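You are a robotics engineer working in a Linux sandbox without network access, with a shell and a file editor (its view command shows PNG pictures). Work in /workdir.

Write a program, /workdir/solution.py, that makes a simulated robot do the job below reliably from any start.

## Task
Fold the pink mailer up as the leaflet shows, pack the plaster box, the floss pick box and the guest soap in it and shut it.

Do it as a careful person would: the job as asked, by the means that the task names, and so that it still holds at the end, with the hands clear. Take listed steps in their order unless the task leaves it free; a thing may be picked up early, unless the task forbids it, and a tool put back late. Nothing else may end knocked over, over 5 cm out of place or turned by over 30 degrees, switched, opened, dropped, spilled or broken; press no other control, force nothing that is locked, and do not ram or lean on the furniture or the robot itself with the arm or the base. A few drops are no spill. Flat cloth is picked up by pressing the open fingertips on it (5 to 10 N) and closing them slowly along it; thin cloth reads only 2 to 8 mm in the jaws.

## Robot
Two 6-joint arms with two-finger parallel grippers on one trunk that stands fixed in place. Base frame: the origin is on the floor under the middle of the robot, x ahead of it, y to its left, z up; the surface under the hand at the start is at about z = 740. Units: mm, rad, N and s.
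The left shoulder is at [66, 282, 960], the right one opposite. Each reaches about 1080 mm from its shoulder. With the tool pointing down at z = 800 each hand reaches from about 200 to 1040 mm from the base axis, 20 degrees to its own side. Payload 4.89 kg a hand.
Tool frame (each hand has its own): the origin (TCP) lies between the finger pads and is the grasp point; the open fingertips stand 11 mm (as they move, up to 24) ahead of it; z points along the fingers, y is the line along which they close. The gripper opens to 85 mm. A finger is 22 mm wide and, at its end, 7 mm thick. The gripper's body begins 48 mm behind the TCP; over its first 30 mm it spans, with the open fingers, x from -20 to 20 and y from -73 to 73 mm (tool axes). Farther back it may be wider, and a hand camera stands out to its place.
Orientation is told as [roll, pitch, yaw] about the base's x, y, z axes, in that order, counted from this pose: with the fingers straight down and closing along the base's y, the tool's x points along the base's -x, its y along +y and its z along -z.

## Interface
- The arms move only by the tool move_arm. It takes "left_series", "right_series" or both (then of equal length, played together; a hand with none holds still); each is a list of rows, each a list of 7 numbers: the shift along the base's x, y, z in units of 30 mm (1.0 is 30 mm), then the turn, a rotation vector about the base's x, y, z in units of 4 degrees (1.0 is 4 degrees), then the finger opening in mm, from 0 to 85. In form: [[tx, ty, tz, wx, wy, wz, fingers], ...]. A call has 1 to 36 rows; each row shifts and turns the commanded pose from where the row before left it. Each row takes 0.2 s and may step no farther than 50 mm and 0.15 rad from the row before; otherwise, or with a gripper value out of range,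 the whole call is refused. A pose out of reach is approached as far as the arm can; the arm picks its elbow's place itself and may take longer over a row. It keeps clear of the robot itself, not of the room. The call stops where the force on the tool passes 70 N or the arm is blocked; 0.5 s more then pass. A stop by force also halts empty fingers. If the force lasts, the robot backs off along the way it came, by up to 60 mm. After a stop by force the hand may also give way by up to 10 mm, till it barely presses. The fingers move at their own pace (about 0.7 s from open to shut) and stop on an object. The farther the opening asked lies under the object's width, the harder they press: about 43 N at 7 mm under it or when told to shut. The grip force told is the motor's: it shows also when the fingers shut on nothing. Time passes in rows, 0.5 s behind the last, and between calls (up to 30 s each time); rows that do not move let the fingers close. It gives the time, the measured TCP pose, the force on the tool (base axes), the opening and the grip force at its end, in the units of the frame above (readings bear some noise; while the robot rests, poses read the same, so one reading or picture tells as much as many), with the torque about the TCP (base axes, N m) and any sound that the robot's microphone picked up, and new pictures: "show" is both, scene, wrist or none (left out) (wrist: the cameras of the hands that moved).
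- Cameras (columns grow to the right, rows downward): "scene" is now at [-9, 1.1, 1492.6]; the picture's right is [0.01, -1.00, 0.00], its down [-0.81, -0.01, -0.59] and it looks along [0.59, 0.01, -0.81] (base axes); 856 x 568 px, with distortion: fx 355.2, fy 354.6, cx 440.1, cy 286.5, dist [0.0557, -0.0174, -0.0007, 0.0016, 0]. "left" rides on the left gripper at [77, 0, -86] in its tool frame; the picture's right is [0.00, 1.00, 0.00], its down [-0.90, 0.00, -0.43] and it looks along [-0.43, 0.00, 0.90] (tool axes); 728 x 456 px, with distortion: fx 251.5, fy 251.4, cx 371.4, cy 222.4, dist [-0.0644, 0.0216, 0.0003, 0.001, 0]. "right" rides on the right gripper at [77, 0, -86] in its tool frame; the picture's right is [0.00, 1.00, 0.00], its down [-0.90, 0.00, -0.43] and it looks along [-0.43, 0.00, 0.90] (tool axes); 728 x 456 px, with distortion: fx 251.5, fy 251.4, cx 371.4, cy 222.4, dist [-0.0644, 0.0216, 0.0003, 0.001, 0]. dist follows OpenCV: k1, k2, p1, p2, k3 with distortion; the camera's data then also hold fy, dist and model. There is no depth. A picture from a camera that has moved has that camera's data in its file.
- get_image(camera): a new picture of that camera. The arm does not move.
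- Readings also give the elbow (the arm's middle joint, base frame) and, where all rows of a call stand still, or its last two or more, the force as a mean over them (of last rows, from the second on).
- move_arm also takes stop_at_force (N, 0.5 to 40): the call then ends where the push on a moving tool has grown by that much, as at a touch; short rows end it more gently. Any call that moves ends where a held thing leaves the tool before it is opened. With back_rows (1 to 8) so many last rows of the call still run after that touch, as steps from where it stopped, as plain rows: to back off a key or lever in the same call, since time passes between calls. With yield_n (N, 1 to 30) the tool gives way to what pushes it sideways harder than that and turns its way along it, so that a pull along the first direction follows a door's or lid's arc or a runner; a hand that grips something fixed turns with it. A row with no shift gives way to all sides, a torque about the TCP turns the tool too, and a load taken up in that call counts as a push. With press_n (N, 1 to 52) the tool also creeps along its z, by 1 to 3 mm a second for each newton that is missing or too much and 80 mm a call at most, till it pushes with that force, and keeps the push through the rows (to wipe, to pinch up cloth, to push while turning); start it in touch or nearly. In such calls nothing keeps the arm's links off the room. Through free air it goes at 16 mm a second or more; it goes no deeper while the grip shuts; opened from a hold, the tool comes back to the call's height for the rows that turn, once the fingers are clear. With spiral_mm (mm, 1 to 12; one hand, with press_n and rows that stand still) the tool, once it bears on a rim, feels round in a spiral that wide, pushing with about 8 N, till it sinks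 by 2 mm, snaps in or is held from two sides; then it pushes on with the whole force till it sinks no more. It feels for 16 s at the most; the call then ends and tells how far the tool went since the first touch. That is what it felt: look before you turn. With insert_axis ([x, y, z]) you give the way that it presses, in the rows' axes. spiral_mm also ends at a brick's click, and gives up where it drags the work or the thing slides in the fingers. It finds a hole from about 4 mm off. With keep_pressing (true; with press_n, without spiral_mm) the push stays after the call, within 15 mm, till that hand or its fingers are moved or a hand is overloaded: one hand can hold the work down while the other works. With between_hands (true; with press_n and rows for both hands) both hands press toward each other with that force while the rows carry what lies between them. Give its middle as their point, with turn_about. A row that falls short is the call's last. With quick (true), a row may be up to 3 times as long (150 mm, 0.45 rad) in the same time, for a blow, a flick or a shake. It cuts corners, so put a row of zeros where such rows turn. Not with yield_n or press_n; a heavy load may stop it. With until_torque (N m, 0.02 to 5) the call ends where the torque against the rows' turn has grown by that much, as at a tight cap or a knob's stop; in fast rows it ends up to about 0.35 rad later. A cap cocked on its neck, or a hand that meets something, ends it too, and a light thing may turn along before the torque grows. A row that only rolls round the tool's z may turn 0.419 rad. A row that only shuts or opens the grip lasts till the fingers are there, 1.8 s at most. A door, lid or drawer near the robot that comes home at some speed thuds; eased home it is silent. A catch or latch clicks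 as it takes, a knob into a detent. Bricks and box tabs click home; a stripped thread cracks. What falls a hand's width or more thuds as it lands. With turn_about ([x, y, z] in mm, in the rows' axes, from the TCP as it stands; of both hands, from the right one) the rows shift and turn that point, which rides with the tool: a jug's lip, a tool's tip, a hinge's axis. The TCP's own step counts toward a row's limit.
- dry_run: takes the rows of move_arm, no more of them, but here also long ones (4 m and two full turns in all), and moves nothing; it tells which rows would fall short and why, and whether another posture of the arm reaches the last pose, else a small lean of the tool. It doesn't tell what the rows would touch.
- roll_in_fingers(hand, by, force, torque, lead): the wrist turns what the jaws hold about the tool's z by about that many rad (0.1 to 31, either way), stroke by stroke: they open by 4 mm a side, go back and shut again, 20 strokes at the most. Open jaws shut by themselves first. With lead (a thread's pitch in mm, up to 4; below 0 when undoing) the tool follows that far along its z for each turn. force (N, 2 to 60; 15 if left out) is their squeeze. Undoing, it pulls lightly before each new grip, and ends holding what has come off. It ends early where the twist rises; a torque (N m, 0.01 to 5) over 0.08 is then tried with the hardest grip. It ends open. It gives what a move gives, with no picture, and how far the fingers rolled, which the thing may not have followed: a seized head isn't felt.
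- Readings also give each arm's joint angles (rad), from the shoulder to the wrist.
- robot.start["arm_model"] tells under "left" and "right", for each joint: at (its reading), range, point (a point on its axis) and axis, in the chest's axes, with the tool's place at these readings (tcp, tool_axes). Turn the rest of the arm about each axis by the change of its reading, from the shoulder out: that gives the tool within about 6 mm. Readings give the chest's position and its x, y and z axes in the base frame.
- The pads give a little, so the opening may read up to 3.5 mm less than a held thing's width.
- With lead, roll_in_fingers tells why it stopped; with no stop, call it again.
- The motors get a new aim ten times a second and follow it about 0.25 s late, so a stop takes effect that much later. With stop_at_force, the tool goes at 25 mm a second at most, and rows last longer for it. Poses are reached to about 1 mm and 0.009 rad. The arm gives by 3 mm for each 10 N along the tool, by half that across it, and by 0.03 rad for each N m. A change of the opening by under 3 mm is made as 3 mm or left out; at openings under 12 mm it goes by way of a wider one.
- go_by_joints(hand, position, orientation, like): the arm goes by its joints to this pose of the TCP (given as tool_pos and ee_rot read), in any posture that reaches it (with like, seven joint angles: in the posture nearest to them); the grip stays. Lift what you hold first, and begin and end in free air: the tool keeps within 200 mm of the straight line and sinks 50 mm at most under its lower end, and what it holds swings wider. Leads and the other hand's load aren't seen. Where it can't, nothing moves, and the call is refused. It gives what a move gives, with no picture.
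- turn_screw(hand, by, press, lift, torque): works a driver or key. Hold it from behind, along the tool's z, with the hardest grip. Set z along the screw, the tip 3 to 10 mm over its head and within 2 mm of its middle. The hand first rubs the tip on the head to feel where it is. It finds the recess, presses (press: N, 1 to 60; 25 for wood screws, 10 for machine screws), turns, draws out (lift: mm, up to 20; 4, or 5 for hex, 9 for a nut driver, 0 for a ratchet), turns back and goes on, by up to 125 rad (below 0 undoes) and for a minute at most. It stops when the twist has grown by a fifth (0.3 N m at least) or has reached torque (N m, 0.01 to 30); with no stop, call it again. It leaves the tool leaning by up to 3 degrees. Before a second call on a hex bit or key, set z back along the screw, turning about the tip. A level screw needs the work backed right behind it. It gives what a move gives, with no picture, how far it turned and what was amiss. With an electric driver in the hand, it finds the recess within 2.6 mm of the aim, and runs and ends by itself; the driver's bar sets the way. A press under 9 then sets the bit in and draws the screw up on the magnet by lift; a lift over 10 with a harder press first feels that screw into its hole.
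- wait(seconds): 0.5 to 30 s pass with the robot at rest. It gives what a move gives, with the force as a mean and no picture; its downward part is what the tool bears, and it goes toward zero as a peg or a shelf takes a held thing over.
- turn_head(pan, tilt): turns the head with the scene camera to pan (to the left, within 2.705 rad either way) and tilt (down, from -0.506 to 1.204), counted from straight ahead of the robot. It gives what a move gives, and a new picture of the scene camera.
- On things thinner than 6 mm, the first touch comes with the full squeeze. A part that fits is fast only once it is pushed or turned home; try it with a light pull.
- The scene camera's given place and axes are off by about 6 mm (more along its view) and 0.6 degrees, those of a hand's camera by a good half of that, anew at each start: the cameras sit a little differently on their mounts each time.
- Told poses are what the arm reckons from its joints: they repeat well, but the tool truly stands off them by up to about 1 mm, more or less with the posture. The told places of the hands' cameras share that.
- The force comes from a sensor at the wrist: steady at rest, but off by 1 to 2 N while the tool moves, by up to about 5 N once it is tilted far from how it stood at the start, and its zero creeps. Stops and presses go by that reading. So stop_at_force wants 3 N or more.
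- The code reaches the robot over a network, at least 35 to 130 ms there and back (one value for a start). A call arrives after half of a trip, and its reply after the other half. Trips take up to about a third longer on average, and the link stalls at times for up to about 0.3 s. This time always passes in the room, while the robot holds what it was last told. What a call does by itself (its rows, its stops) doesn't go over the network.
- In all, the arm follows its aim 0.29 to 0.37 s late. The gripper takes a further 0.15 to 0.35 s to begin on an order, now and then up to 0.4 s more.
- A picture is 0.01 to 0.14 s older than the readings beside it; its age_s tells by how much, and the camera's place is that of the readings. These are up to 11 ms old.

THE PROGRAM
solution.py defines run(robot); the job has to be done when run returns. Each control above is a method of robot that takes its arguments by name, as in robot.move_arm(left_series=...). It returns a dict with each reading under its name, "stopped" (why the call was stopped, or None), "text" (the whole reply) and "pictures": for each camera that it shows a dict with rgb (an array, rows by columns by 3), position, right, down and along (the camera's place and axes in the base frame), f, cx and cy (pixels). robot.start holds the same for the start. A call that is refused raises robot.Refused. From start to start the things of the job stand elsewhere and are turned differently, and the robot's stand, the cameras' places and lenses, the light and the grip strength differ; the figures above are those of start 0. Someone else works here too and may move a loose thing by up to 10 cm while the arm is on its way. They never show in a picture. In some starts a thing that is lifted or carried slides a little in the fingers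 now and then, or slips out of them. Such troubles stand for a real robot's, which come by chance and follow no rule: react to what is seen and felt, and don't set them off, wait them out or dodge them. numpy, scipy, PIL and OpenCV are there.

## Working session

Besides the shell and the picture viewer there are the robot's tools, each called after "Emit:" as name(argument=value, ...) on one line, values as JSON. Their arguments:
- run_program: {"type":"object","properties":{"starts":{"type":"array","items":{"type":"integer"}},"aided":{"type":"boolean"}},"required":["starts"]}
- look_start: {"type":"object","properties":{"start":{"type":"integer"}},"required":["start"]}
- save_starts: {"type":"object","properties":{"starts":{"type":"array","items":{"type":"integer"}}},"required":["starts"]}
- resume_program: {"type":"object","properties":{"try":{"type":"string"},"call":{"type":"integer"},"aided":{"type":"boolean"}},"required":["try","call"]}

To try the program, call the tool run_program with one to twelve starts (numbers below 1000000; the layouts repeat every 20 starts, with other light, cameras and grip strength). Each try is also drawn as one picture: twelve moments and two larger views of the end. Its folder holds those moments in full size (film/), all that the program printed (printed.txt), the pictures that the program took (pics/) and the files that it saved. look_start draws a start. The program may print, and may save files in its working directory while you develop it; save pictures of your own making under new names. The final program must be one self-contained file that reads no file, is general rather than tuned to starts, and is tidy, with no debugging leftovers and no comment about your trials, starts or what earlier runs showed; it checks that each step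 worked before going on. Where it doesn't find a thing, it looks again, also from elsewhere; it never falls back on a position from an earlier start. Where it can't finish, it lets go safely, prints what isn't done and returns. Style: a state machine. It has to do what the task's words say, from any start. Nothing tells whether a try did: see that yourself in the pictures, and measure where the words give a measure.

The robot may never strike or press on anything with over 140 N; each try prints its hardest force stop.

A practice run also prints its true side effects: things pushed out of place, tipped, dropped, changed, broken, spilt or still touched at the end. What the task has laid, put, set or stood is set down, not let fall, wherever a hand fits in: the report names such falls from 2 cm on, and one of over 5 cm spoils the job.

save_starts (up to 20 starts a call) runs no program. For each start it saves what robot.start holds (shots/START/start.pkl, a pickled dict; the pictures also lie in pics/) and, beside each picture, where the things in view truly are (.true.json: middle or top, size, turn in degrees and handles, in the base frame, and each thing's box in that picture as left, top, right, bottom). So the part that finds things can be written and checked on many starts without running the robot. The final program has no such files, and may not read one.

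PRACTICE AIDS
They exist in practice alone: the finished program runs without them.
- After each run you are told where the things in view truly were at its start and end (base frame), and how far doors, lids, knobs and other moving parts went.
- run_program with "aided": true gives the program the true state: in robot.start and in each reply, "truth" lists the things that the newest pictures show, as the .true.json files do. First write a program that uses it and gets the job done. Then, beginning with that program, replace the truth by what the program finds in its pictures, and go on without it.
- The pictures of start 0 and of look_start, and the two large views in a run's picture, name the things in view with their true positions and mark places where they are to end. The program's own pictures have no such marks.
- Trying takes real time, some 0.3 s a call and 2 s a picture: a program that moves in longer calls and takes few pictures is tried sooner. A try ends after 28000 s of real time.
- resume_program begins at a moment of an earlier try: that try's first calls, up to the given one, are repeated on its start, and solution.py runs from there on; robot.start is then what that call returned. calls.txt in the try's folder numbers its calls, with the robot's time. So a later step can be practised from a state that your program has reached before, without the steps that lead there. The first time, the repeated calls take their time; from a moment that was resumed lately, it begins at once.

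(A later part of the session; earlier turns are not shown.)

```bash
cd /workdir; for s in 0 20 40 60 80 100; do d=runs/014_start$s; echo "== $d $(stat -c %y $d/solution.py | cut -c12-19) - $(stat -c %y $d/log.txt | cut -c12-19)"; cut -c1-170 $d/log.txt | sed 's/ tilt0//; s/ lfe=-[0-9]*//; s/, 74[12]\]/]/' | grep -v ' None '; done
```

```text
== runs/014_start0 08:48:21 - 08:59:45
4 edge l tip[-149.1  -25.7   -0.4] e[-0.8  0.1 -0.4] F[-1.4  0.2  0.5] 
5 edge+ l tip[-147.6  -25.    -0.1] e[-2.7  0.8 -0.1] F[-8.2 -0.1  0.8] 
6 edge+ l tip[-147.3  -25.    -0. ] e[-6.2  0.8  0. ] F[-16.8   2.    6.7] 
7 edge+ l tip[-145.7  -24.7   -0.2] e[-7.   1.1 -0.2] F[-19.2   2.2   7.5] 
8 edge+ l tip[-145.5  -24.7   -0.1] e[-8.2  1.1 -0.1] F[-23.7   1.5   8.5] 
9 arc l tip[-117.4  -24.3   58.3] e[-3.2  1.4  0.8] F[-11.1   4.2   6.9] 
  #10 t=18 front lifted M[512, 312] yaw0 F=49
  #14 t=23 rest M[524, 311] yaw0 F=21 rwt=1
15 front over l tip[-26.8 -69.2  42.4] e[-1.2  0.8  1. ] F[-4.5  0.8  5.2] 
  #16 t=27 front over M[524, 311] yaw0 F=139 rfe=-5 rwt=1
  #18 t=30 front rest M[525, 311] yaw0 F=71 rfe=-1 rwt=1
19 again l tip[-26.4 -68.9  41.8] e[-0.8  1.1  0.4] F[-6.4  0.6  4.5] 
  #20 t=32 again M[525, 311] yaw0 F=139 rfe=-6 rwt=1
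  #22 t=36 waited M[525, 311] yaw0 F=140 rfe=-7 rwt=1
  #24 t=38 front rest M[525, 311] yaw0 F=81 rfe=-1 rwt=1
  #28 t=45 held M[525, 311] yaw0 F=90 rfe=-1 rwt=1
  #32 t=54 ear in M[527, 314] yaw1 F=90 rfe=172 rwt=1
  #35 t=56 ear rest M[527, 313] yaw1 F=90 rfe=90 rwt=1
38 edge r tip[   0.  -262.7    0.7] e[ 0.1  0.7 -0.1] F[-0.4  0.   0.5] 
39 edge+ r tip[   0.2 -261.8    0.7] e[ 0.3 -1.7 -0.1] F[-0.2 -5.7  0.4] 
40 edge+ r tip[   0.6 -261.3    0.5] e[ 0.7 -3.3 -0.3] F[ -0.3 -10.5   0.4] 
41 arc r tip[   0.5 -225.5   63.7] e[ 0.6 -0.2  0.5] F[ 0.6 -2.8  1.6] 
  #42 t=70 side lifted M[527, 313] yaw1 F=90 rfe=90 riw=45 rwt=15
43 side up r tip[   0.  -136.9  119.5] e[0.  0.6 0.3] F[ 0.5 -0.5  0.9] o49.6 
  #44 t=75 side up M[527, 313] yaw1 F=90 rfe=90 riw=55 row=58 rwt=15
45 roll 90 r tip[  0.  -84.9  86. ] e[0.  0.5 0.7] F[ 0.8 -0.3  1.6] o54.0 
  #46 t=78 roll 90 M[527, 313] yaw1 F=90 rfe=90 riw=85 row=81 rwt=14
47 roll 136 r tip[ -0.2 -77.6  44.5] e[-0.2  0.3  0.6] F[-0.8 -0.3  1.9] o44.1 
  #48 t=80 roll 136 M[527, 313] yaw1 F=90 rfe=90 riw=124 row=89 rwt=13
49 roll 170 r tip[  1.3 -88.1  23.9] e[0. 0. 0.] F[ 0.6  1.9 -0.6] o21.3 stopped in row 5 (right hand): the held thing left the tool; the commanded pose is now the measur
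  #50 t=82 roll 170 M[527, 313] yaw1 F=90 rfe=90 riw=130 row=90 rwt=36
51 pinch l tip[-61.1  50.7  42.8] e[ 1.6  0.6 -1.5] F[-1.6  1.9 23.9] o3.2 | r tip[  0.7 -94.4  20. ] e[0.7 1.2 2.8] F[0.1 3.7 3.9] o9.1 
  #53 t=84 pinch M[527, 313] yaw1 F=90 rfe=90 riw=124 row=90 rwt=56
54 deeper r tip[  0.7 -94.5  19.8] e[ 0.7  1.1 14.6] F[-4.6 -2.4 26.9] o9.1 
  #56 t=86 deeper M[527, 313] yaw1 F=90 rfe=90 riw=122 row=90 rwt=57
57 loose r tip[ -0.  -94.9  12.1] e[-0.1  0.5  0.6] F[0.4 1.7 0. ] o22.0 
  #59 t=88 loose M[527, 313] yaw0 F=90 rfe=90 riw=120 row=90 rwt=54
60 palm r tip[  0.2 -94.5  11. ] e[0. 0. 0.] F[0.5 1.8 2.6] o22.0 touch
  #62 t=91 palm M[527, 313] yaw0 F=90 rfe=90 riw=109 row=90 rwt=66
63 open r tip[  0.4 -95.1  35.6] e[ 0.1 -0.6 -2. ] F[ 0.3  1.  -0.4] o40.1 
  #65 t=93 open M[527, 313] yaw0 F=90 rfe=90 riw=110 row=89 rwt=51
== runs/014_start20 08:49:56 - 09:00:19
4 edge l tip[-148.8  -25.7   -0. ] e[-0.9 -0.2  0.1] F[-2.8  1.4  0.2] 
5 edge+ l tip[-148.   -25.5   -0.2] e[-3.4  0.  -0.1] F[-9.   0.   1.4] 
6 edge+ l tip[-146.7  -25.4   -0. ] e[-5.9  0.1  0.1] F[-16.7   1.8   6.9] 
7 edge+ l tip[-146.6  -25.4    0.1] e[-6.8  0.1  0.2] F[-21.1   1.2   7.8] 
8 arc l tip[-118.6  -25.1   58.5] e[-3.2  0.4  1.1] F[-9.7  2.   5.4] 
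  #9 t=16 front lifted M[510, 311] yaw0 F=49
  #13 t=20 rest M[513, 312] yaw0 F=20
14 front over l tip[-26.6 -69.7  42.5] e[-1.   0.3  1.1] F[-6.3  0.2  5. ] 
  #15 t=24 front over M[513, 312] yaw0 F=139 rfe=-5 rwt=1
  #17 t=26 front rest M[513, 312] yaw0 F=70 rfe=-1 rwt=1
18 again l tip[-26.4 -69.5  41.8] e[-0.7  0.5  0.4] F[-7.1  1.4  5.4] 
  #19 t=28 again M[513, 312] yaw0 F=140 rfe=-6 rwt=1
  #21 t=37 waited M[514, 312] yaw0 F=140 rfe=-8 rwt=1
  #23 t=39 front rest M[514, 312] yaw0 F=83 rfe=-1 rwt=1
  #27 t=46 held M[514, 312] yaw0 F=90 rfe=-1 rwt=1
  #31 t=54 ear in M[515, 313] yaw1 F=90 rfe=172 rwt=1
  #34 t=56 ear rest M[515, 313] yaw1 F=90 rfe=89 rwt=1
37 edge r tip[   0.5 -263.4   -0.6] e[ 0.3 -0.6  0.1] F[-0.4 -2.8  1.2] 
38 edge+ r tip[   0.8 -262.7   -0.6] e[ 0.7 -3.2  0.1] F[-0.3 -9.   0.2] 
39 arc r tip[   0.5 -227.1   62.7] e[ 0.4 -0.2  0.9] F[ 1.3 -2.7  1.3] 
  #40 t=69 side lifted M[515, 313] yaw0 F=90 rfe=89 riw=44 rwt=15
41 side up r tip[  -0.3 -137.2  133.6] e[-0.2  0.3  0.3] F[ 0.1 -1.   0.6] o50.0 
  #42 t=73 side up M[516, 315] yaw1 F=90 rfe=89 riw=35 row=69 rwt=9
43 roll 90 r tip[  0.2 -79.9  86.4] e[0.3 0.4 0.6] F[ 0.3 -0.7  2.8] o63.9 
  #44 t=76 roll 90 M[516, 315] yaw1 F=90 rfe=90 riw=65 row=90 rwt=24
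45 roll 136 r tip[  0.4 -75.6  41.3] e[0.5 0.6 0.7] F[1.2 1.2 1.3] o48.3 
  #46 t=77 roll 136 M[516, 315] yaw1 F=90 rfe=90 riw=114 row=89 rwt=21
47 roll 170 r tip[  0.7 -87.6  21.5] e[0. 0. 0.] F[2.  3.3 0.4] o21.1 stopped in row 5 (right hand): the held thing left the tool; the commanded pose is now the measured 
  #48 t=80 roll 170 M[516, 315] yaw1 F=90 rfe=90 riw=130 row=90 rwt=36
49 pinch l tip[-60.2  52.1  44. ] e[ 1.5  1.3 -0.4] F[-3.  3. 25.] o3.1 | r tip[  0.  -94.5  17.9] e[-0.   1.   0.7] F[1.3 6.7 0.8] o9.2 
  #51 t=81 pinch M[515, 314] yaw0 F=90 rfe=90 riw=124 row=90 rwt=56
52 deeper r tip[  0.  -94.6  17.8] e[-0.1  0.9 12.6] F[-4.3  0.2 25.5] o9.2 
  #54 t=83 deeper M[515, 314] yaw0 F=90 rfe=90 riw=122 row=90 rwt=58
55 loose r tip[ -0.4 -95.7  11. ] e[-0.5 -0.3 -0.5] F[-0.3  1.2 -0.3] o22.1 
  #57 t=85 loose M[515, 314] yaw0 F=90 rfe=90 riw=122 row=90 rwt=53
58 palm r tip[ -0.1 -95.2   9.5] e[0. 0. 0.] F[-0.4  1.3  2.2] o22.1 touch
  #60 t=87 palm M[516, 314] yaw0 F=90 rfe=90 riw=109 row=90 rwt=66
61 open r tip[  0.2 -95.6  34.5] e[ 0.3 -0.4 -1.6] F[ 0.2  1.2 -0.3] o40.1 
  #63 t=90 open M[516, 314] yaw0 F=90 rfe=90 riw=110 row=89 rwt=50
== runs/014_start40 08:48:17 - 08:59:22
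4 edge l tip[-149.5  -25.7   -0.6] e[-1.5  0.  -0.3] F[-5.9  0.9  1.2] 
5 edge+ l tip[-148.2  -25.    -0.4] e[-4.   0.7 -0.1] F[-12.1   1.6   3.6] 
6 edge+ l tip[-145.9  -24.8   -0.5] e[-5.6  0.9 -0.2] F[-15.4   2.2   4.1] 
7 edge+ l tip[-145.5  -24.5   -0.3] e[-7.9  1.2 -0. ] F[-21.9   1.5   5.5] 
8 arc l tip[-117.1  -24.9   58.2] e[-2.9  0.8  1. ] F[-9.9  1.9  5.3] 
  #9 t=17 front lifted M[513, 311] yaw0 F=49
  #13 t=22 rest M[520, 311] yaw0 F=21
14 front over l tip[-26.9 -69.2  42.3] e[-1.3  0.8  0.9] F[-6.9  0.4  5.3] 
  #15 t=26 front over M[520, 311] yaw0 F=139 rfe=-5 rwt=1
  #17 t=29 front rest M[520, 311] yaw0 F=71 rfe=-1 rwt=1
18 again l tip[-26.3 -69.3  41.6] e[-0.7  0.7  0.2] F[-6.3  0.7  5.3] 
  #19 t=31 again M[520, 311] yaw0 F=140 rfe=-6 rwt=1
  #21 t=52 waited M[521, 311] yaw0 F=140 rfe=-9 rwt=1
  #23 t=54 front rest M[521, 311] yaw0 F=84 rfe=-1 rwt=1
  #27 t=58 held M[521, 311] yaw0 F=84 rfe=-1 rwt=1
  #31 t=68 ear in M[522, 312] yaw0 F=86 rfe=169 rwt=1
  #34 t=69 ear rest M[522, 312] yaw1 F=84 rfe=89 rwt=1
37 edge r tip[  -0.4 -263.1   -0. ] e[-0.4 -0.8  0.2] F[-1.4 -2.5  0.2] 
38 edge+ r tip[  -0.3 -262.3   -0.1] e[-0.2 -3.3  0.1] F[ -1.6 -10.5   0.1] 
39 arc r tip[  -0.  -226.4   63.2] e[-0.  -0.1  1. ] F[ 1.1 -2.6  1.3] 
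  #40 t=82 side lifted M[523, 312] yaw1 F=84 rfe=89 riw=44 rwt=15
41 side up r tip[  -0.7 -137.7  119.6] e[-0.8 -0.1  0.2] F[ 0.3 -0.9  1.9] o50.4 
  #42 t=87 side up M[523, 312] yaw1 F=84 rfe=89 riw=51 row=60 rwt=16
43 roll 90 r tip[ -0.7 -85.5  85.7] e[-0.8 -0.1  0.5] F[-1.  -0.5  2.1] o53.6 
  #44 t=90 roll 90 M[523, 312] yaw1 F=84 rfe=89 riw=82 row=82 rwt=16
45 roll 136 r tip[ -0.4 -77.6  44.7] e[-0.5  0.3  0.7] F[-0.4 -0.2  1.9] o44.8 
  #46 t=92 roll 136 M[523, 312] yaw1 F=84 rfe=89 riw=121 row=89 rwt=14
47 roll 170 r tip[ -0.1 -88.6  21.7] e[0. 0. 0.] F[-1.1  2.1  1.8] o21.6 stopped in row 5 (right hand): the held thing left the tool; the commanded pose is now the measur
  #48 t=94 roll 170 M[523, 312] yaw1 F=84 rfe=90 riw=127 row=90 rwt=39
49 pinch l tip[ 1.3 55.4  2. ] e[1.6 0.7 0. ] F[-7.2 -0.1 44.5] | r tip[ -0.4 -94.9  18.4] e[-0.3  0.7  1.2] F[-1.3  5.   2.3] o9.2 
  #51 t=96 pinch M[523, 312] yaw1 F=84 rfe=90 riw=124 row=90 rwt=56
52 deeper r tip[ -0.4 -94.9  18.2] e[-0.3  0.7 13. ] F[-6.9 -4.2 25.9] o9.2 
  #54 t=98 deeper M[523, 312] yaw1 F=84 rfe=90 riw=122 row=90 rwt=57
55 loose r tip[ -0.  -95.7  11.7] e[-0.1 -0.3  0.2] F[-0.6  1.1  0.4] o22.0 
  #57 t=100 loose M[523, 312] yaw1 F=84 rfe=90 riw=121 row=90 rwt=54
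58 palm r tip[  0.3 -94.1   9.5] e[0. 0. 0.] F[-1.2  0.4  3.8] o22.0 touch
  #60 t=103 palm M[523, 312] yaw1 F=84 rfe=90 riw=107 row=90 rwt=67
61 open r tip[ -0.5 -95.4  34.7] e[-0.9 -1.2 -1.4] F[ 0.3  1.  -0.1] o40.0 
  #63 t=105 open M[523, 312] yaw1 F=84 rfe=89 riw=108 row=89 rwt=52
== runs/014_start60 08:49:05 - 08:59:52
4 edge l tip[-149.4  -25.8   -0.1] e[-1.4  0.1 -0.1] F[-4.7  0.5  0.5] 
5 edge+ l tip[-147.6  -25.5   -0.3] e[-3.5  0.4 -0.3] F[-10.3   0.5   4.1] 
6 edge+ l tip[-145.6  -25.4   -0.2] e[-5.   0.5 -0.2] F[-14.    0.8   5.2] 
7 edge+ l tip[-145.6  -25.4   -0.2] e[-6.8  0.5 -0.2] F[-20.8   3.8   7.9] 
8 arc l tip[-115.6  -25.6   57.4] e[-1.3  0.3 -0.1] F[-5.8  0.5  1.8] 
  #9 t=16 front lifted M[512, 312] yaw0 F=52
  #13 t=21 rest M[530, 312] yaw0 F=22 rwt=1
14 front over l tip[-26.8 -69.5  42.6] e[-1.2  0.5  1.2] F[-6.4 -0.5  4.1] 
  #15 t=25 front over M[530, 312] yaw0 F=139 rfe=-5 rwt=1
  #17 t=28 front rest M[530, 312] yaw0 F=71 rfe=-1 rwt=1
18 again l tip[-26.2 -69.4  42.1] e[-0.6  0.6  0.7] F[-6.6  0.2  4.3] 
  #19 t=30 again M[530, 312] yaw0 F=140 rfe=-6 rwt=1
  #22 t=37 front rest M[530, 312] yaw0 F=78 rfe=-1 rwt=1
  #26 t=44 held M[530, 312] yaw0 F=91 rfe=-1 rwt=1
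  #30 t=54 ear in M[531, 312] yaw0 F=90 rfe=172 rwt=1
  #33 t=56 ear rest M[531, 312] yaw0 F=91 rfe=93 rwt=1
36 edge r tip[   0.3 -263.     0.1] e[ 0.9  0.  -0.1] F[ 0.1 -0.6  0.2] 
37 edge+ r tip[   0.1 -262.    -0. ] e[ 0.7 -2.3 -0.2] F[ 0.8 -9.1  0.6] 
38 edge+ r tip[   0.4 -261.8   -0. ] e[ 1.  -2.9 -0.2] F[  1.  -10.4   0.5] 
39 arc r tip[   0.2 -226.3   63.2] e[ 0.8 -0.3  0.3] F[ 1.2 -3.4  1.2] 
  #40 t=70 side lifted M[532, 313] yaw0 F=90 rfe=93 riw=43 rwt=16
41 side up r tip[   0.1 -137.2  133.4] e[ 0.   0.2 -0. ] F[ 0.  -1.5  0.9] o50.4 
  #42 t=75 side up M[532, 313] yaw0 F=90 rfe=93 riw=34 row=69 rwt=12
43 roll 90 r tip[  0.2 -80.   86.4] e[0.1 0.3 0.6] F[ 0.3 -1.8  2.4] o63.6 
  #44 t=77 roll 90 M[532, 313] yaw0 F=90 rfe=93 riw=59 row=90 rwt=30
45 roll 136 r tip[  0.6 -76.   40.1] e[ 0.5  0.4 -0.1] F[ 0.9 -0.7  1.3] o46.0 
  #46 t=79 roll 136 M[532, 313] yaw0 F=90 rfe=94 riw=108 row=90 rwt=30
47 roll 170 r tip[  0.2 -88.7  19.6] e[0. 0. 0.] F[0.1 1.1 0.1] o22.8 stopped in row 5 (right hand): the held thing left the tool; the commanded pose is now the measured 
  #48 t=81 roll 170 M[532, 313] yaw0 F=90 rfe=90 riw=128 row=90 rwt=39
49 pinch l tip[-60.3  51.4  43.4] e[ 1.4  0.7 -0.7] F[-3.9  0.7 23.9] o3.2 | r tip[  0.2 -94.3  19. ] e[0.2 1.2 1.8] F[1.1 4.6 2. ] o9.2 
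  #51 t=83 pinch M[532, 313] yaw0 F=90 rfe=90 riw=123 row=90 rwt=57
52 deeper r tip[  0.2 -94.3  18.7] e[ 0.2  1.2 13.5] F[-4.1 -1.8 25.9] o9.2 
  #54 t=85 deeper M[532, 313] yaw0 F=90 rfe=90 riw=121 row=90 rwt=59
55 loose r tip[ -0.2 -95.4  11.3] e[-0.2  0.1 -0.2] F[-0.8  1.   0.4] o22.4 
  #57 t=87 loose M[532, 313] yaw0 F=90 rfe=90 riw=120 row=90 rwt=55
58 palm r tip[  0.3 -94.4   9.8] e[0. 0. 0.] F[-0.5 -0.8  2.3] o22.0 touch
  #60 t=90 palm M[532, 313] yaw0 F=90 rfe=90 riw=108 row=90 rwt=67
61 open r tip[ -0.2 -95.4  35.2] e[-0.5 -0.7 -1.2] F[-1.   1.1 -0.4] o40.4 
  #63 t=92 open M[532, 313] yaw0 F=90 rfe=90 riw=108 row=89 rwt=53
== runs/014_start80 08:50:03 - 09:02:45
4 edge l tip[-148.7  -25.3   -0.1] e[-0.5  0.  -0.3] F[-3.5  0.9  0.4] 
5 edge+ l tip[-148.5  -25.2   -0.1] e[-4.1  0.1 -0.3] F[-11.3  -0.9   4.6] 
6 edge+ l tip[-146.4  -25.    -0. ] e[0. 0. 0.] F[0.  0.  0.1] stopped in row 3 (left hand): the force on the tool passed its limit at 70 N (the readings are from after t
7 edge+ l tip[-144.5  -24.5   -0.1] e[-1.6  0.5 -0.1] F[-5.4 -0.4  5. ] 
8 edge+ l tip[-139.9  -24.5   -0.1] e[-1.   0.4 -0.1] F[-5.5  0.8  3.6] 
9 edge+ l tip[-136.9  -24.7    0.3] e[-1.9  0.3  0.3] F[-7.2  0.5  5.1] 
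10 edge+ l tip[-132.7  -24.6   -0.2] e[-1.8  0.4 -0.2] F[-6.5  0.5  3.9] 
11 arc l tip[-103.1  -24.7   58. ] e[-0.4  0.3 -0.8] F[-0.5  0.7 -0.5] 
14 edge l tip[-147.   -24.9    0.4] e[ 0.4 -0.2  0.4] F[-0.5  0.  -0.6] 
15 edge+ l tip[-144.1  -24.3   -0. ] e[-0.2  0.4  0.8] F[-0.2 -0.1  1.9] 
16 edge+ l tip[-139.9  -24.6   -0.2] e[0.5 0.1 0.6] F[-4.1  0.2 15.7] 
17 edge+ l tip[-136.   -24.7   -0.2] e[0.5 0.  0.6] F[-0.9  0.5  4. ] 
18 edge+ l tip[-133.   -24.4   -0.2] e[-0.1  0.3  0.6] F[-1.4 -0.1  3.6] 
19 edge+ l tip[-129.1  -24.5   -0. ] e[0.4 0.2 0.8] F[-2.   0.3  3.7] 
20 edge+ l tip[-126.1  -25.    -0.2] e[-0.1 -0.2  0.6] F[-4.  -0.2  3.7] 
21 arc l tip[-97.6 -24.4  59.5] e[-0.4  0.3  0.1] F[-0.5  0.8 -0.6] 
24 edge l tip[-147.1  -24.5   -0. ] e[0.4 0.9 0. ] F[-0.3  0.5 -0.3] 
25 edge+ l tip[-143.6  -24.9   -0. ] e[0.4 0.5 0. ] F[-0.1  0.6 -0.5] 
26 edge+ l tip[-140.2  -25.3   -0.3] e[ 0.3  0.1 -0.3] F[-0.6  0.6 -0.9] 
27 edge+ l tip[-136.3  -24.7   -0.1] e[ 0.7  0.7 -0.1] F[-0.5  0.2 -0.6] 
28 edge+ l tip[-133.   -25.     0.1] e[0.5 0.4 0.1] F[-0.1  0.9  0. ] 
29 edge+ l tip[-129.4  -25.    -0.1] e[ 0.6  0.4 -0.1] F[-0.5  0.4 -0.4] 
30 edge+ l tip[-126.3  -25.2   -0. ] e[0.2 0.2 0. ] F[-0.4  0.7 -0.6] 
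31 arc l tip[-97.  -24.8  60.5] e[0.7 0.6 0.1] F[-0.3  0.3 -0.9] 
  #32 t=54 front lifted M[530, 312] yaw0 F=1
  #36 t=59 rest M[530, 312] yaw0 F=1
37 front over l tip[-25.8 -69.6  41.6] e[-0.3  0.4  0.2] F[-0.6  0.3  0.1] 
  #38 t=63 front over M[530, 312] yaw0 F=1 rwt=1
  #40 t=66 front rest M[530, 312] yaw0 F=1 rwt=1
41 again l tip[-24.7 -70.   41. ] e[ 0.8  0.  -0.4] F[-0.6  0.8  0. ] 
  #42 t=68 again M[530, 312] yaw0 F=1 rwt=1
43 hard l tip[-17.9 -69.4  30.6] e[ 0.4  0.6 -0.2] F[-0.3  0.6  0.1] 
  #44 t=70 hard M[530, 312] yaw0 F=1 rwt=1
  #46 t=74 waited M[530, 312] yaw0 F=1 rwt=1
  #48 t=76 front rest M[530, 312] yaw0 F=1 rwt=1
  #52 t=80 held M[530, 312] yaw0 F=1 rwt=1
  #56 t=89 ear in M[530, 312] yaw0 F=1 rwt=1
  #59 t=91 ear rest M[530, 312] yaw0 F=1 rwt=1
62 edge r tip[   0.3 -262.9   -0.5] e[ 0.  -0.6 -0.5] F[-1.3 -1.2  0.3] 
63 edge+ r tip[   0.2 -262.3   -0.2] e[-0.1 -3.3 -0.2] F[ -0.6 -10.7   1.9] 
64 arc r tip[   0.6 -226.6   63.1] e[ 0.2 -0.3  0.7] F[ 1.2 -2.7  1.5] 
  #65 t=104 side lifted M[530, 312] yaw0 F=1 riw=43 rwt=16
66 side up r tip[  -0.4 -137.2  120.1] e[-0.4  0.2  0.9] F[-0.6 -1.   1.7] o49.6 
  #67 t=108 side up M[530, 312] yaw0 F=1 riw=50 row=61 rwt=16
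68 roll 90 r tip[ -0.4 -85.3  86.1] e[-0.4  0.   0.8] F[ 0.4 -0.7  1.8] o54.0 
  #69 t=111 roll 90 M[530, 312] yaw0 F=1 riw=81 row=83 rwt=16
70 roll 136 r tip[ -0.5 -77.3  44.1] e[-0.4  0.5  0.2] F[-0.7  0.1  2.3] o44.1 
  #71 t=114 roll 136 M[530, 312] yaw0 F=1 riw=121 row=90 rwt=14
72 roll 170 r tip[ -0.2 -89.1  22. ] e[-0.2  0.2  0.7] F[ 0.3 -0.9  2.2] o21.6 
  #73 t=116 roll 170 M[531, 312] yaw0 F=1 riw=152 row=89 rwt=12
74 pinch l tip[ 1.7 55.8  2.7] e[0.7 0.3 0.1] F[-8.7 -1.6 43.9] | r tip[ -0.1 -96.4  17.8] e[-0.1 -0.9  0.5] F[-0.9 -2.2  1.8] o6.1 
  #76 t=118 pinch M[531, 312] yaw0 F=1 riw=154 row=90 rwt=26
77 deeper r tip[ -0.1 -96.3  17.8] e[-0.1 -0.7 12.5] F[-5.7 -7.3 25.8] o6.1 
  #79 t=120 deeper M[531, 312] yaw0 F=1 riw=154 row=90 rwt=26
80 loose r tip[ -0.1 -94.9  12.4] e[-0.1  0.4  0.9] F[-0.5 -0.4  4.2] o22.1 
  #82 t=122 loose M[531, 312] yaw0 F=1 riw=151 row=88 rwt=20
83 palm r tip[  0.2 -93.9  12.5] e[0. 0. 0.] F[ 0.5 -0.3  3.5] o22.1 touch
  #85 t=124 palm M[531, 312] yaw0 F=1 riw=149 row=88 rwt=22
86 open r tip[ -0.1 -94.8  37.4] e[-0.3 -0.9 -1.6] F[-0.1 -0.5 -0.6] o39.9 
  #88 t=126 open M[531, 312] yaw0 F=1 riw=136 row=78 rwt=16
== runs/014_start100 08:48:22 - 08:58:07
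4 edge l tip[-149.1  -25.4   -0.2] e[-0.8  0.3  0.1] F[-2.7 -0.8 -0.3] 
5 edge+ l tip[-149.   -25.3   -0.2] e[-3.9  0.4  0.1] F[-11.3  -1.2   4.7] 
6 edge+ l tip[-145.9  -25.6   -0.4] e[-4.5  0.1 -0.1] F[-11.7   2.6   5.9] 
7 edge+ l tip[-145.6  -25.4   -0.3] e[-7.4  0.3 -0. ] F[-22.7  -0.3   8.2] 
8 arc l tip[-117.2  -25.    58.7] e[-2.8  0.7  1.5] F[-10.8   2.2   7.8] 
  #9 t=16 front lifted M[512, 311] yaw0 F=50
  #13 t=21 rest M[527, 312] yaw0 F=22
14 front over l tip[-26.6 -69.6  42.8] e[-0.9  0.4  1.4] F[-6.2  0.6  4.8] 
  #15 t=25 front over M[527, 312] yaw0 F=139 rfe=-5 rwt=1
16 hard l tip[-21.4 -69.7  36.5] e[-2.9  0.3  5.7] F[-14.    1.8  16.7] 
  #17 t=26 hard M[528, 312] yaw0 F=146 rfe=-19 rwt=1
  #19 t=35 waited M[528, 312] yaw0 F=149 rfe=-32 rwt=1
  #21 t=38 front rest M[528, 312] yaw0 F=88 rfe=-14 rwt=1
  #25 t=42 held M[528, 312] yaw0 F=88 rfe=-14 rwt=1
  #29 t=52 ear in M[529, 313] yaw0 F=86 rfe=168 rwt=1
  #32 t=53 ear rest M[530, 313] yaw1 F=88 rfe=88 rwt=1
35 edge r tip[   0.7 -263.4   -0.1] e[ 0.  -0.7 -0.1] F[ 0.7 -1.8 -0.5] 
36 edge+ r tip[   0.3 -262.9   -0.2] e[-0.4 -3.5 -0.2] F[ -0.6 -11.1   0.7] 
37 arc r tip[   0.7 -228.1   62.7] e[ 0.1 -1.4  0.4] F[ 0.3 -3.3  0.2] 
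  #38 t=66 side lifted M[530, 313] yaw0 F=88 rfe=88 riw=42 rwt=15
39 side up r tip[  -0.7 -137.4  133.1] e[-0.8  0.  -0.2] F[-0.1 -2.  -0.1] o49.9 
  #40 t=72 side up M[531, 314] yaw1 F=88 rfe=88 riw=34 row=69 rwt=12
41 roll 90 r tip[ -0.3 -79.7  85.7] e[-0.3  0.5 -0.1] F[ 0.1 -1.2  0.9] o63.7 
  #42 t=74 roll 90 M[531, 314] yaw1 F=88 rfe=90 riw=51 row=90 rwt=38
43 roll 136 r tip[ -0.3 -75.9  40.3] e[-0.3  0.4 -0.2] F[ 0.6 -0.1 -0.1] o47.7 
  #44 t=77 roll 136 M[531, 314] yaw1 F=88 rfe=90 riw=51 row=89 rwt=84
45 roll 170 r tip[ -0.2 -87.4  28.2] e[-0.3  1.6  8. ] F[-1.4  2.7 14.1] o24.8 
  #46 t=79 roll 170 M[531, 314] yaw1 F=88 rfe=90 riw=64 row=89 rwt=98
47 pinch l tip[ 0.7 56.   2.3] e[ 1.8  1.9 -0.1] F[-4.9  0.8 43.3] | r tip[  0.1 -88.6  28.6] e[-0.1  6.2 11.1] F[ 0.3 14.1 18.7] o22.1 
  #49 t=81 pinch M[531, 313] yaw1 F=88 rfe=90 riw=77 row=89 rwt=89
50 deeper r tip[  0.2 -88.7  28.6] e[ 0.   6.1 23.1] F[-5.1  6.3 42.4] o21.6 
  #52 t=83 deeper M[531, 313] yaw1 F=88 rfe=90 riw=78 row=89 rwt=88
53 loose r tip[ -0.9 -90.3  17.1] e[-1.   4.6  5.5] F[ 0.6 12.9  7.6] o24.0 
  #55 t=86 loose M[531, 313] yaw1 F=88 rfe=90 riw=87 row=89 rwt=82
56 palm r tip[ -0.3 -88.7   8.7] e[-0.5  6.1 11.1] F[ 0.8 13.2 16.8] o24.0 
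  #58 t=88 palm M[531, 313] yaw1 F=88 rfe=90 riw=88 row=89 rwt=82
59 open r tip[ -1.2 -95.7  23.9] e[-1.2 -0.2 -0.2] F[-0.6  0.4 -1.3] o40.0 
  #61 t=91 open M[531, 313] yaw0 F=88 rfe=90 riw=82 row=89 rwt=83
```

```bash
cd /workdir && cat dev/lib3.py
```

```text
import numpy as np, json, time, os
from scipy.spatial.transform import Rotation as Rot
np.set_printoptions(precision=1,suppress=True,linewidth=200)
R0=np.diag([-1.,1,-1])
X,Y,Z=np.eye(3)
A=lambda *v:np.array(v,float)
sin=lambda d:np.sin(np.radians(d)); cos=lambda d:np.cos(np.radians(d))
def rot(axis,deg):
    a=np.array(axis,float); return Rot.from_rotvec(a/np.linalg.norm(a)*np.radians(deg)).as_matrix()
def ori(yaw=0,lu=0,lv=0):
    l=np.hypot(lu,lv); R=rot(Z,yaw)@R0
    return R if l<1e-6 else rot([-lv,lu,0],l)@R
def tipz(o): return 11+np.sqrt(57.5**2-(37-(85-o)/2)**2)-44
def pose_of(r,h):
    return np.array(r[h+'_tool_pos'],float), Rot.from_euler('xyz',r[h+'_ee_rot']).as_matrix()@R0
LOG=open('log.txt','w'); T0=time.time()
def print(*a):
    LOG.write(' '.join(str(x) for x in a)+'\n'); LOG.flush()
try: START=int(os.getcwd().split('start')[-1].split('_')[0])
except Exception: START=0
SHORT={'front wall':'F','back wall':'B','lid':'lid','tuck flap':'flap'}
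H=('left','right')
class Bot:
    def __init__(s,robot):
        s.robot=robot; s.r=robot.start; s.n=0
        s.cmd={h:pose_of(s.r,h) for h in H}
        s.grip={h:float(np.clip(s.r[h+'_opening'],0,85)) for h in H}
        for h in H:
            if s.grip[h]<2: s.grip[h]=0
        s.T={}; s.C=A(0,0,740); s.M=np.eye(3); s.ang={}
        s.note(robot.start)
    def note(s,r):
        for t in r.get('truth',[]):
            n=t['name'].replace('pink mailer ',''); s.T[n]=t
            if 'now' in t: s.ang[SHORT.get(n,''.join(w[0] for w in n.split()))]=t['now']
    def angles(s,tag='',cams=('scene',),frame=False):
        seen={}; m=''
        for cam in cams:
            r=s.robot.get_image(camera=cam); s.note(r); s.n+=1
            for t in r['truth']:
                n=t['name'].replace('pink mailer ','')
                if 'now' in t: seen[SHORT.get(n,''.join(w[0] for w in n.split()))]=t['now']
                if n=='pink mailer': m='M%s yaw%.0f tilt%s'%([int(v) for v in t['centre']],t['yaw']+90,t['tilt'])
        print('  #%d t=%.0f'%(s.n,s.r['clock']),tag,m,' '.join('%s=%.0f'%kv for kv in sorted(seen.items()) if abs(kv[1])>0.6))
        if frame: s.frame()
    def frame(s):
        m=s.T['pink mailer']; s.C=A(*m['centre'][:2],740); s.M=rot(Z,m['yaw']+90)
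    def W(s,p): return s.C+s.M@np.array(p,float)
    def pose(s,p,R,o=0,y=0,step=None):
        w=(s.W(p-R@A(0,y,tipz(o))),s.M@R,o)
        return w if step is None else w+(step,)
    def tip(s,h):
        p,R=pose_of(s.r,h); return s.M.T@(p+R[:,2]*tipz(np.clip(s.r[h+'_opening'],0,85))-s.C)
    def force(s,h): return s.M.T@np.array(s.r[h+'_force'],float)
    def rows(s,h,way,step=48,rstep=0.148):
        p0,Rr=s.cmd[h]; rows=[]
        for w in way:
            p=p0 if w is None else np.array(w[0],float); w=w or (p,)
            R=Rr if len(w)<2 or w[1] is None else w[1]
            if len(w)>2 and w[2] is not None: s.grip[h]=w[2]
            rv=Rot.from_matrix(R@Rr.T).as_rotvec()
            n=int(max(1,np.ceil(np.linalg.norm(p-p0)/(w[3] if len(w)>3 else step)),np.ceil(np.linalg.norm(rv)/rstep)))
            rows+=[[float(v) for v in list((p-p0)/n/30)+list(np.degrees(rv)/n/4)+[s.grip[h]]]]*n
            p0,Rr=p,R
        s.cmd[h]=(p0,Rr)
        return rows
    def move(s,left=None,right=None,step=48,show=None,tag=None,both=False,**kw):
        ser={h:s.rows(h,w,step) for h,w in(('left',left),('right',right)) if w}
        n=max(len(v) for v in ser.values())
        for h in ser: ser[h]=ser[h]+[[0]*6+[s.grip[h]]]*(n-len(ser[h]))
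        for i in range(0,n,36):
            a={h+'_series':v[i:i+36] for h,v in ser.items()}
            if show and i+36>=n: a['show']=show
            s.r=s.robot.move_arm(**a,**kw); s.note(s.r); s.n+=1
            extra=[l for l in s.r['text'].split('\n')[1:] if l and not l.startswith(('left','right','chest','head','stop','clock'))]
            if extra: print('   !!',s.n,str(extra)[:300])
            if s.r['stopped']: break
        if s.r['stopped'] or 'press_n' in kw:
            for h in ser: s.cmd[h]=(pose_of(s.r,h)[0],s.cmd[h][1] if 'stop_at_force' in kw or 'press_n' in kw else pose_of(s.r,h)[1])
        bad=s.r['stopped'] and 'as was asked' not in s.r['stopped']
        off=any(np.linalg.norm(s.r[h+'_tool_pos']-s.cmd[h][0])>8 for h in ser)
        if tag is not None or bad or off:
            print(s.n,tag,' | '.join('%s tip%s e%s F%s%s'%(h[0],s.tip(h),s.M.T@(s.r[h+'_tool_pos']-s.cmd[h][0]),s.force(h),' o%.1f'%s.r[h+'_opening'] if s.grip[h] not in(0,85) or 2<s.r[h+'_opening']<83 else '') for h in (H if both else ser)),s.r['stopped'][:200] if bad else 'touch' if s.r['stopped'] else '')
        return s.r
    def go(s,h,*way,**kw): return s.move(**{h:list(way)},**kw)
    def by(s,h,d,o=None,step=48): return (s.cmd[h][0]+s.M@np.array(d,float),None,o,step)
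    def rel(s,h,d,**kw): return s.go(h,(s.cmd[h][0]+s.M@np.array(d,float),),**kw)
    def sync(s,h): s.cmd[h]=pose_of(s.r,h)
    def hold_way(s,u,v,R,o=0,high=120):
        low=11*abs(R[2,0])+(o/2+7)*abs(R[2,1])
        return [s.pose(A(u,v,high),R,o),s.pose(A(u,v,low+16),R,o),s.pose(A(u,v,low+5),R,o)]
    def press(s,h,f): s.go(h,None,None,None,press_n=f,insert_axis=[0,0,-1],keep_pressing=True)
    def unhold(s,h,up=40):
        s.rel(h,[0,0,up]); s.sync(h)
    def lift_way(s,hinge,d,L,R,high=60):
        half=11*abs(R[:,0]@d)+7*abs(R[:,1]@d); p=hinge*[1,1,0]+d*(L+half+6)
        return [s.pose(p+Z*high,R),s.pose(p+Z*14,R),s.pose(p+Z*3,R)]
    def lift(s,h,hinge,d,L,R,push=14,to=52):
        s.rel(h,[0,0,-7],step=0.7,stop_at_force=4)
        z0=s.cmd[h][0][2]; f0=s.force(h)@d; dw=s.M@d
        s.go(h,s.by(h,Z*0.2-d*5),s.by(h,Z*0.2-d*8.5,step=2),None,None,tag='edge')
        for k in range(6):
            f=s.force(h)@d-f0; rise=s.r[h+'_tool_pos'][2]-z0
            if f>push-2 or rise>2.2: break
            adv=3.5 if f<2.5 else min((push-f)/2.3,4)
            dz=-(rise-0.2)*(1+min(adv*2.3/max(f,3),1)) if rise>0.5 else 0
            s.go(h,s.by(h,-d*adv+Z*dz),None,None,tag='edge+')
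        p=s.cmd[h][0]; pre=(s.r[h+'_tool_pos']-p)@dw; c=p+dw*(pre-L)
        way=[(c+(dw*cos(t)+Z*sin(t))*(L-np.interp(t,[24,50],[pre,min(pre,3.5)])),) for t in np.arange(3,to+1,4)]
        s.go(h,*way,None,tag='arc')
        return s.force(h)@d-f0>1.8
    def sweep(s,hinge,d,L,R,th,depth,o=0,step=None):
        e=d*cos(th)+Z*sin(th); n=d*sin(th)-Z*cos(th); f=-R[:,2]
        K=hinge+1.5*n+(L*e-depth*f if f@n<0 else (L-depth)*e)
        y,x=R[:,1]@d,R[:,0]@d
        if abs(y)>abs(x): return s.pose(K,R,o,-np.sign(y)*(o/2+7),step)
        return s.pose(K+np.sign(x)*R[:,0]*11,R,o,0,step)
    def pause(s,t): s.r=s.robot.wait(seconds=t); s.n+=1
    def wrap(s,O,a,n,R,r,eps,t=1.5,omin=0,wide=60,step=None):
        C=r*A(-cos(eps),sin(eps))+t*A(-sin(eps),-cos(eps))
        nB=C[1]-7*np.clip((100-eps)/20,0,1)
        o=max(nB+t,omin)+np.interp(eps,[105,125],[12,0])
        if eps<90: o=max(o,wide)
        o=float(np.clip(o,0,85))
        return s.pose(O+a*(C[0]-11*abs(R[:,0]@a))+n*nB,R,o,np.sign(R[:,1]@n)*o/2,step)
```

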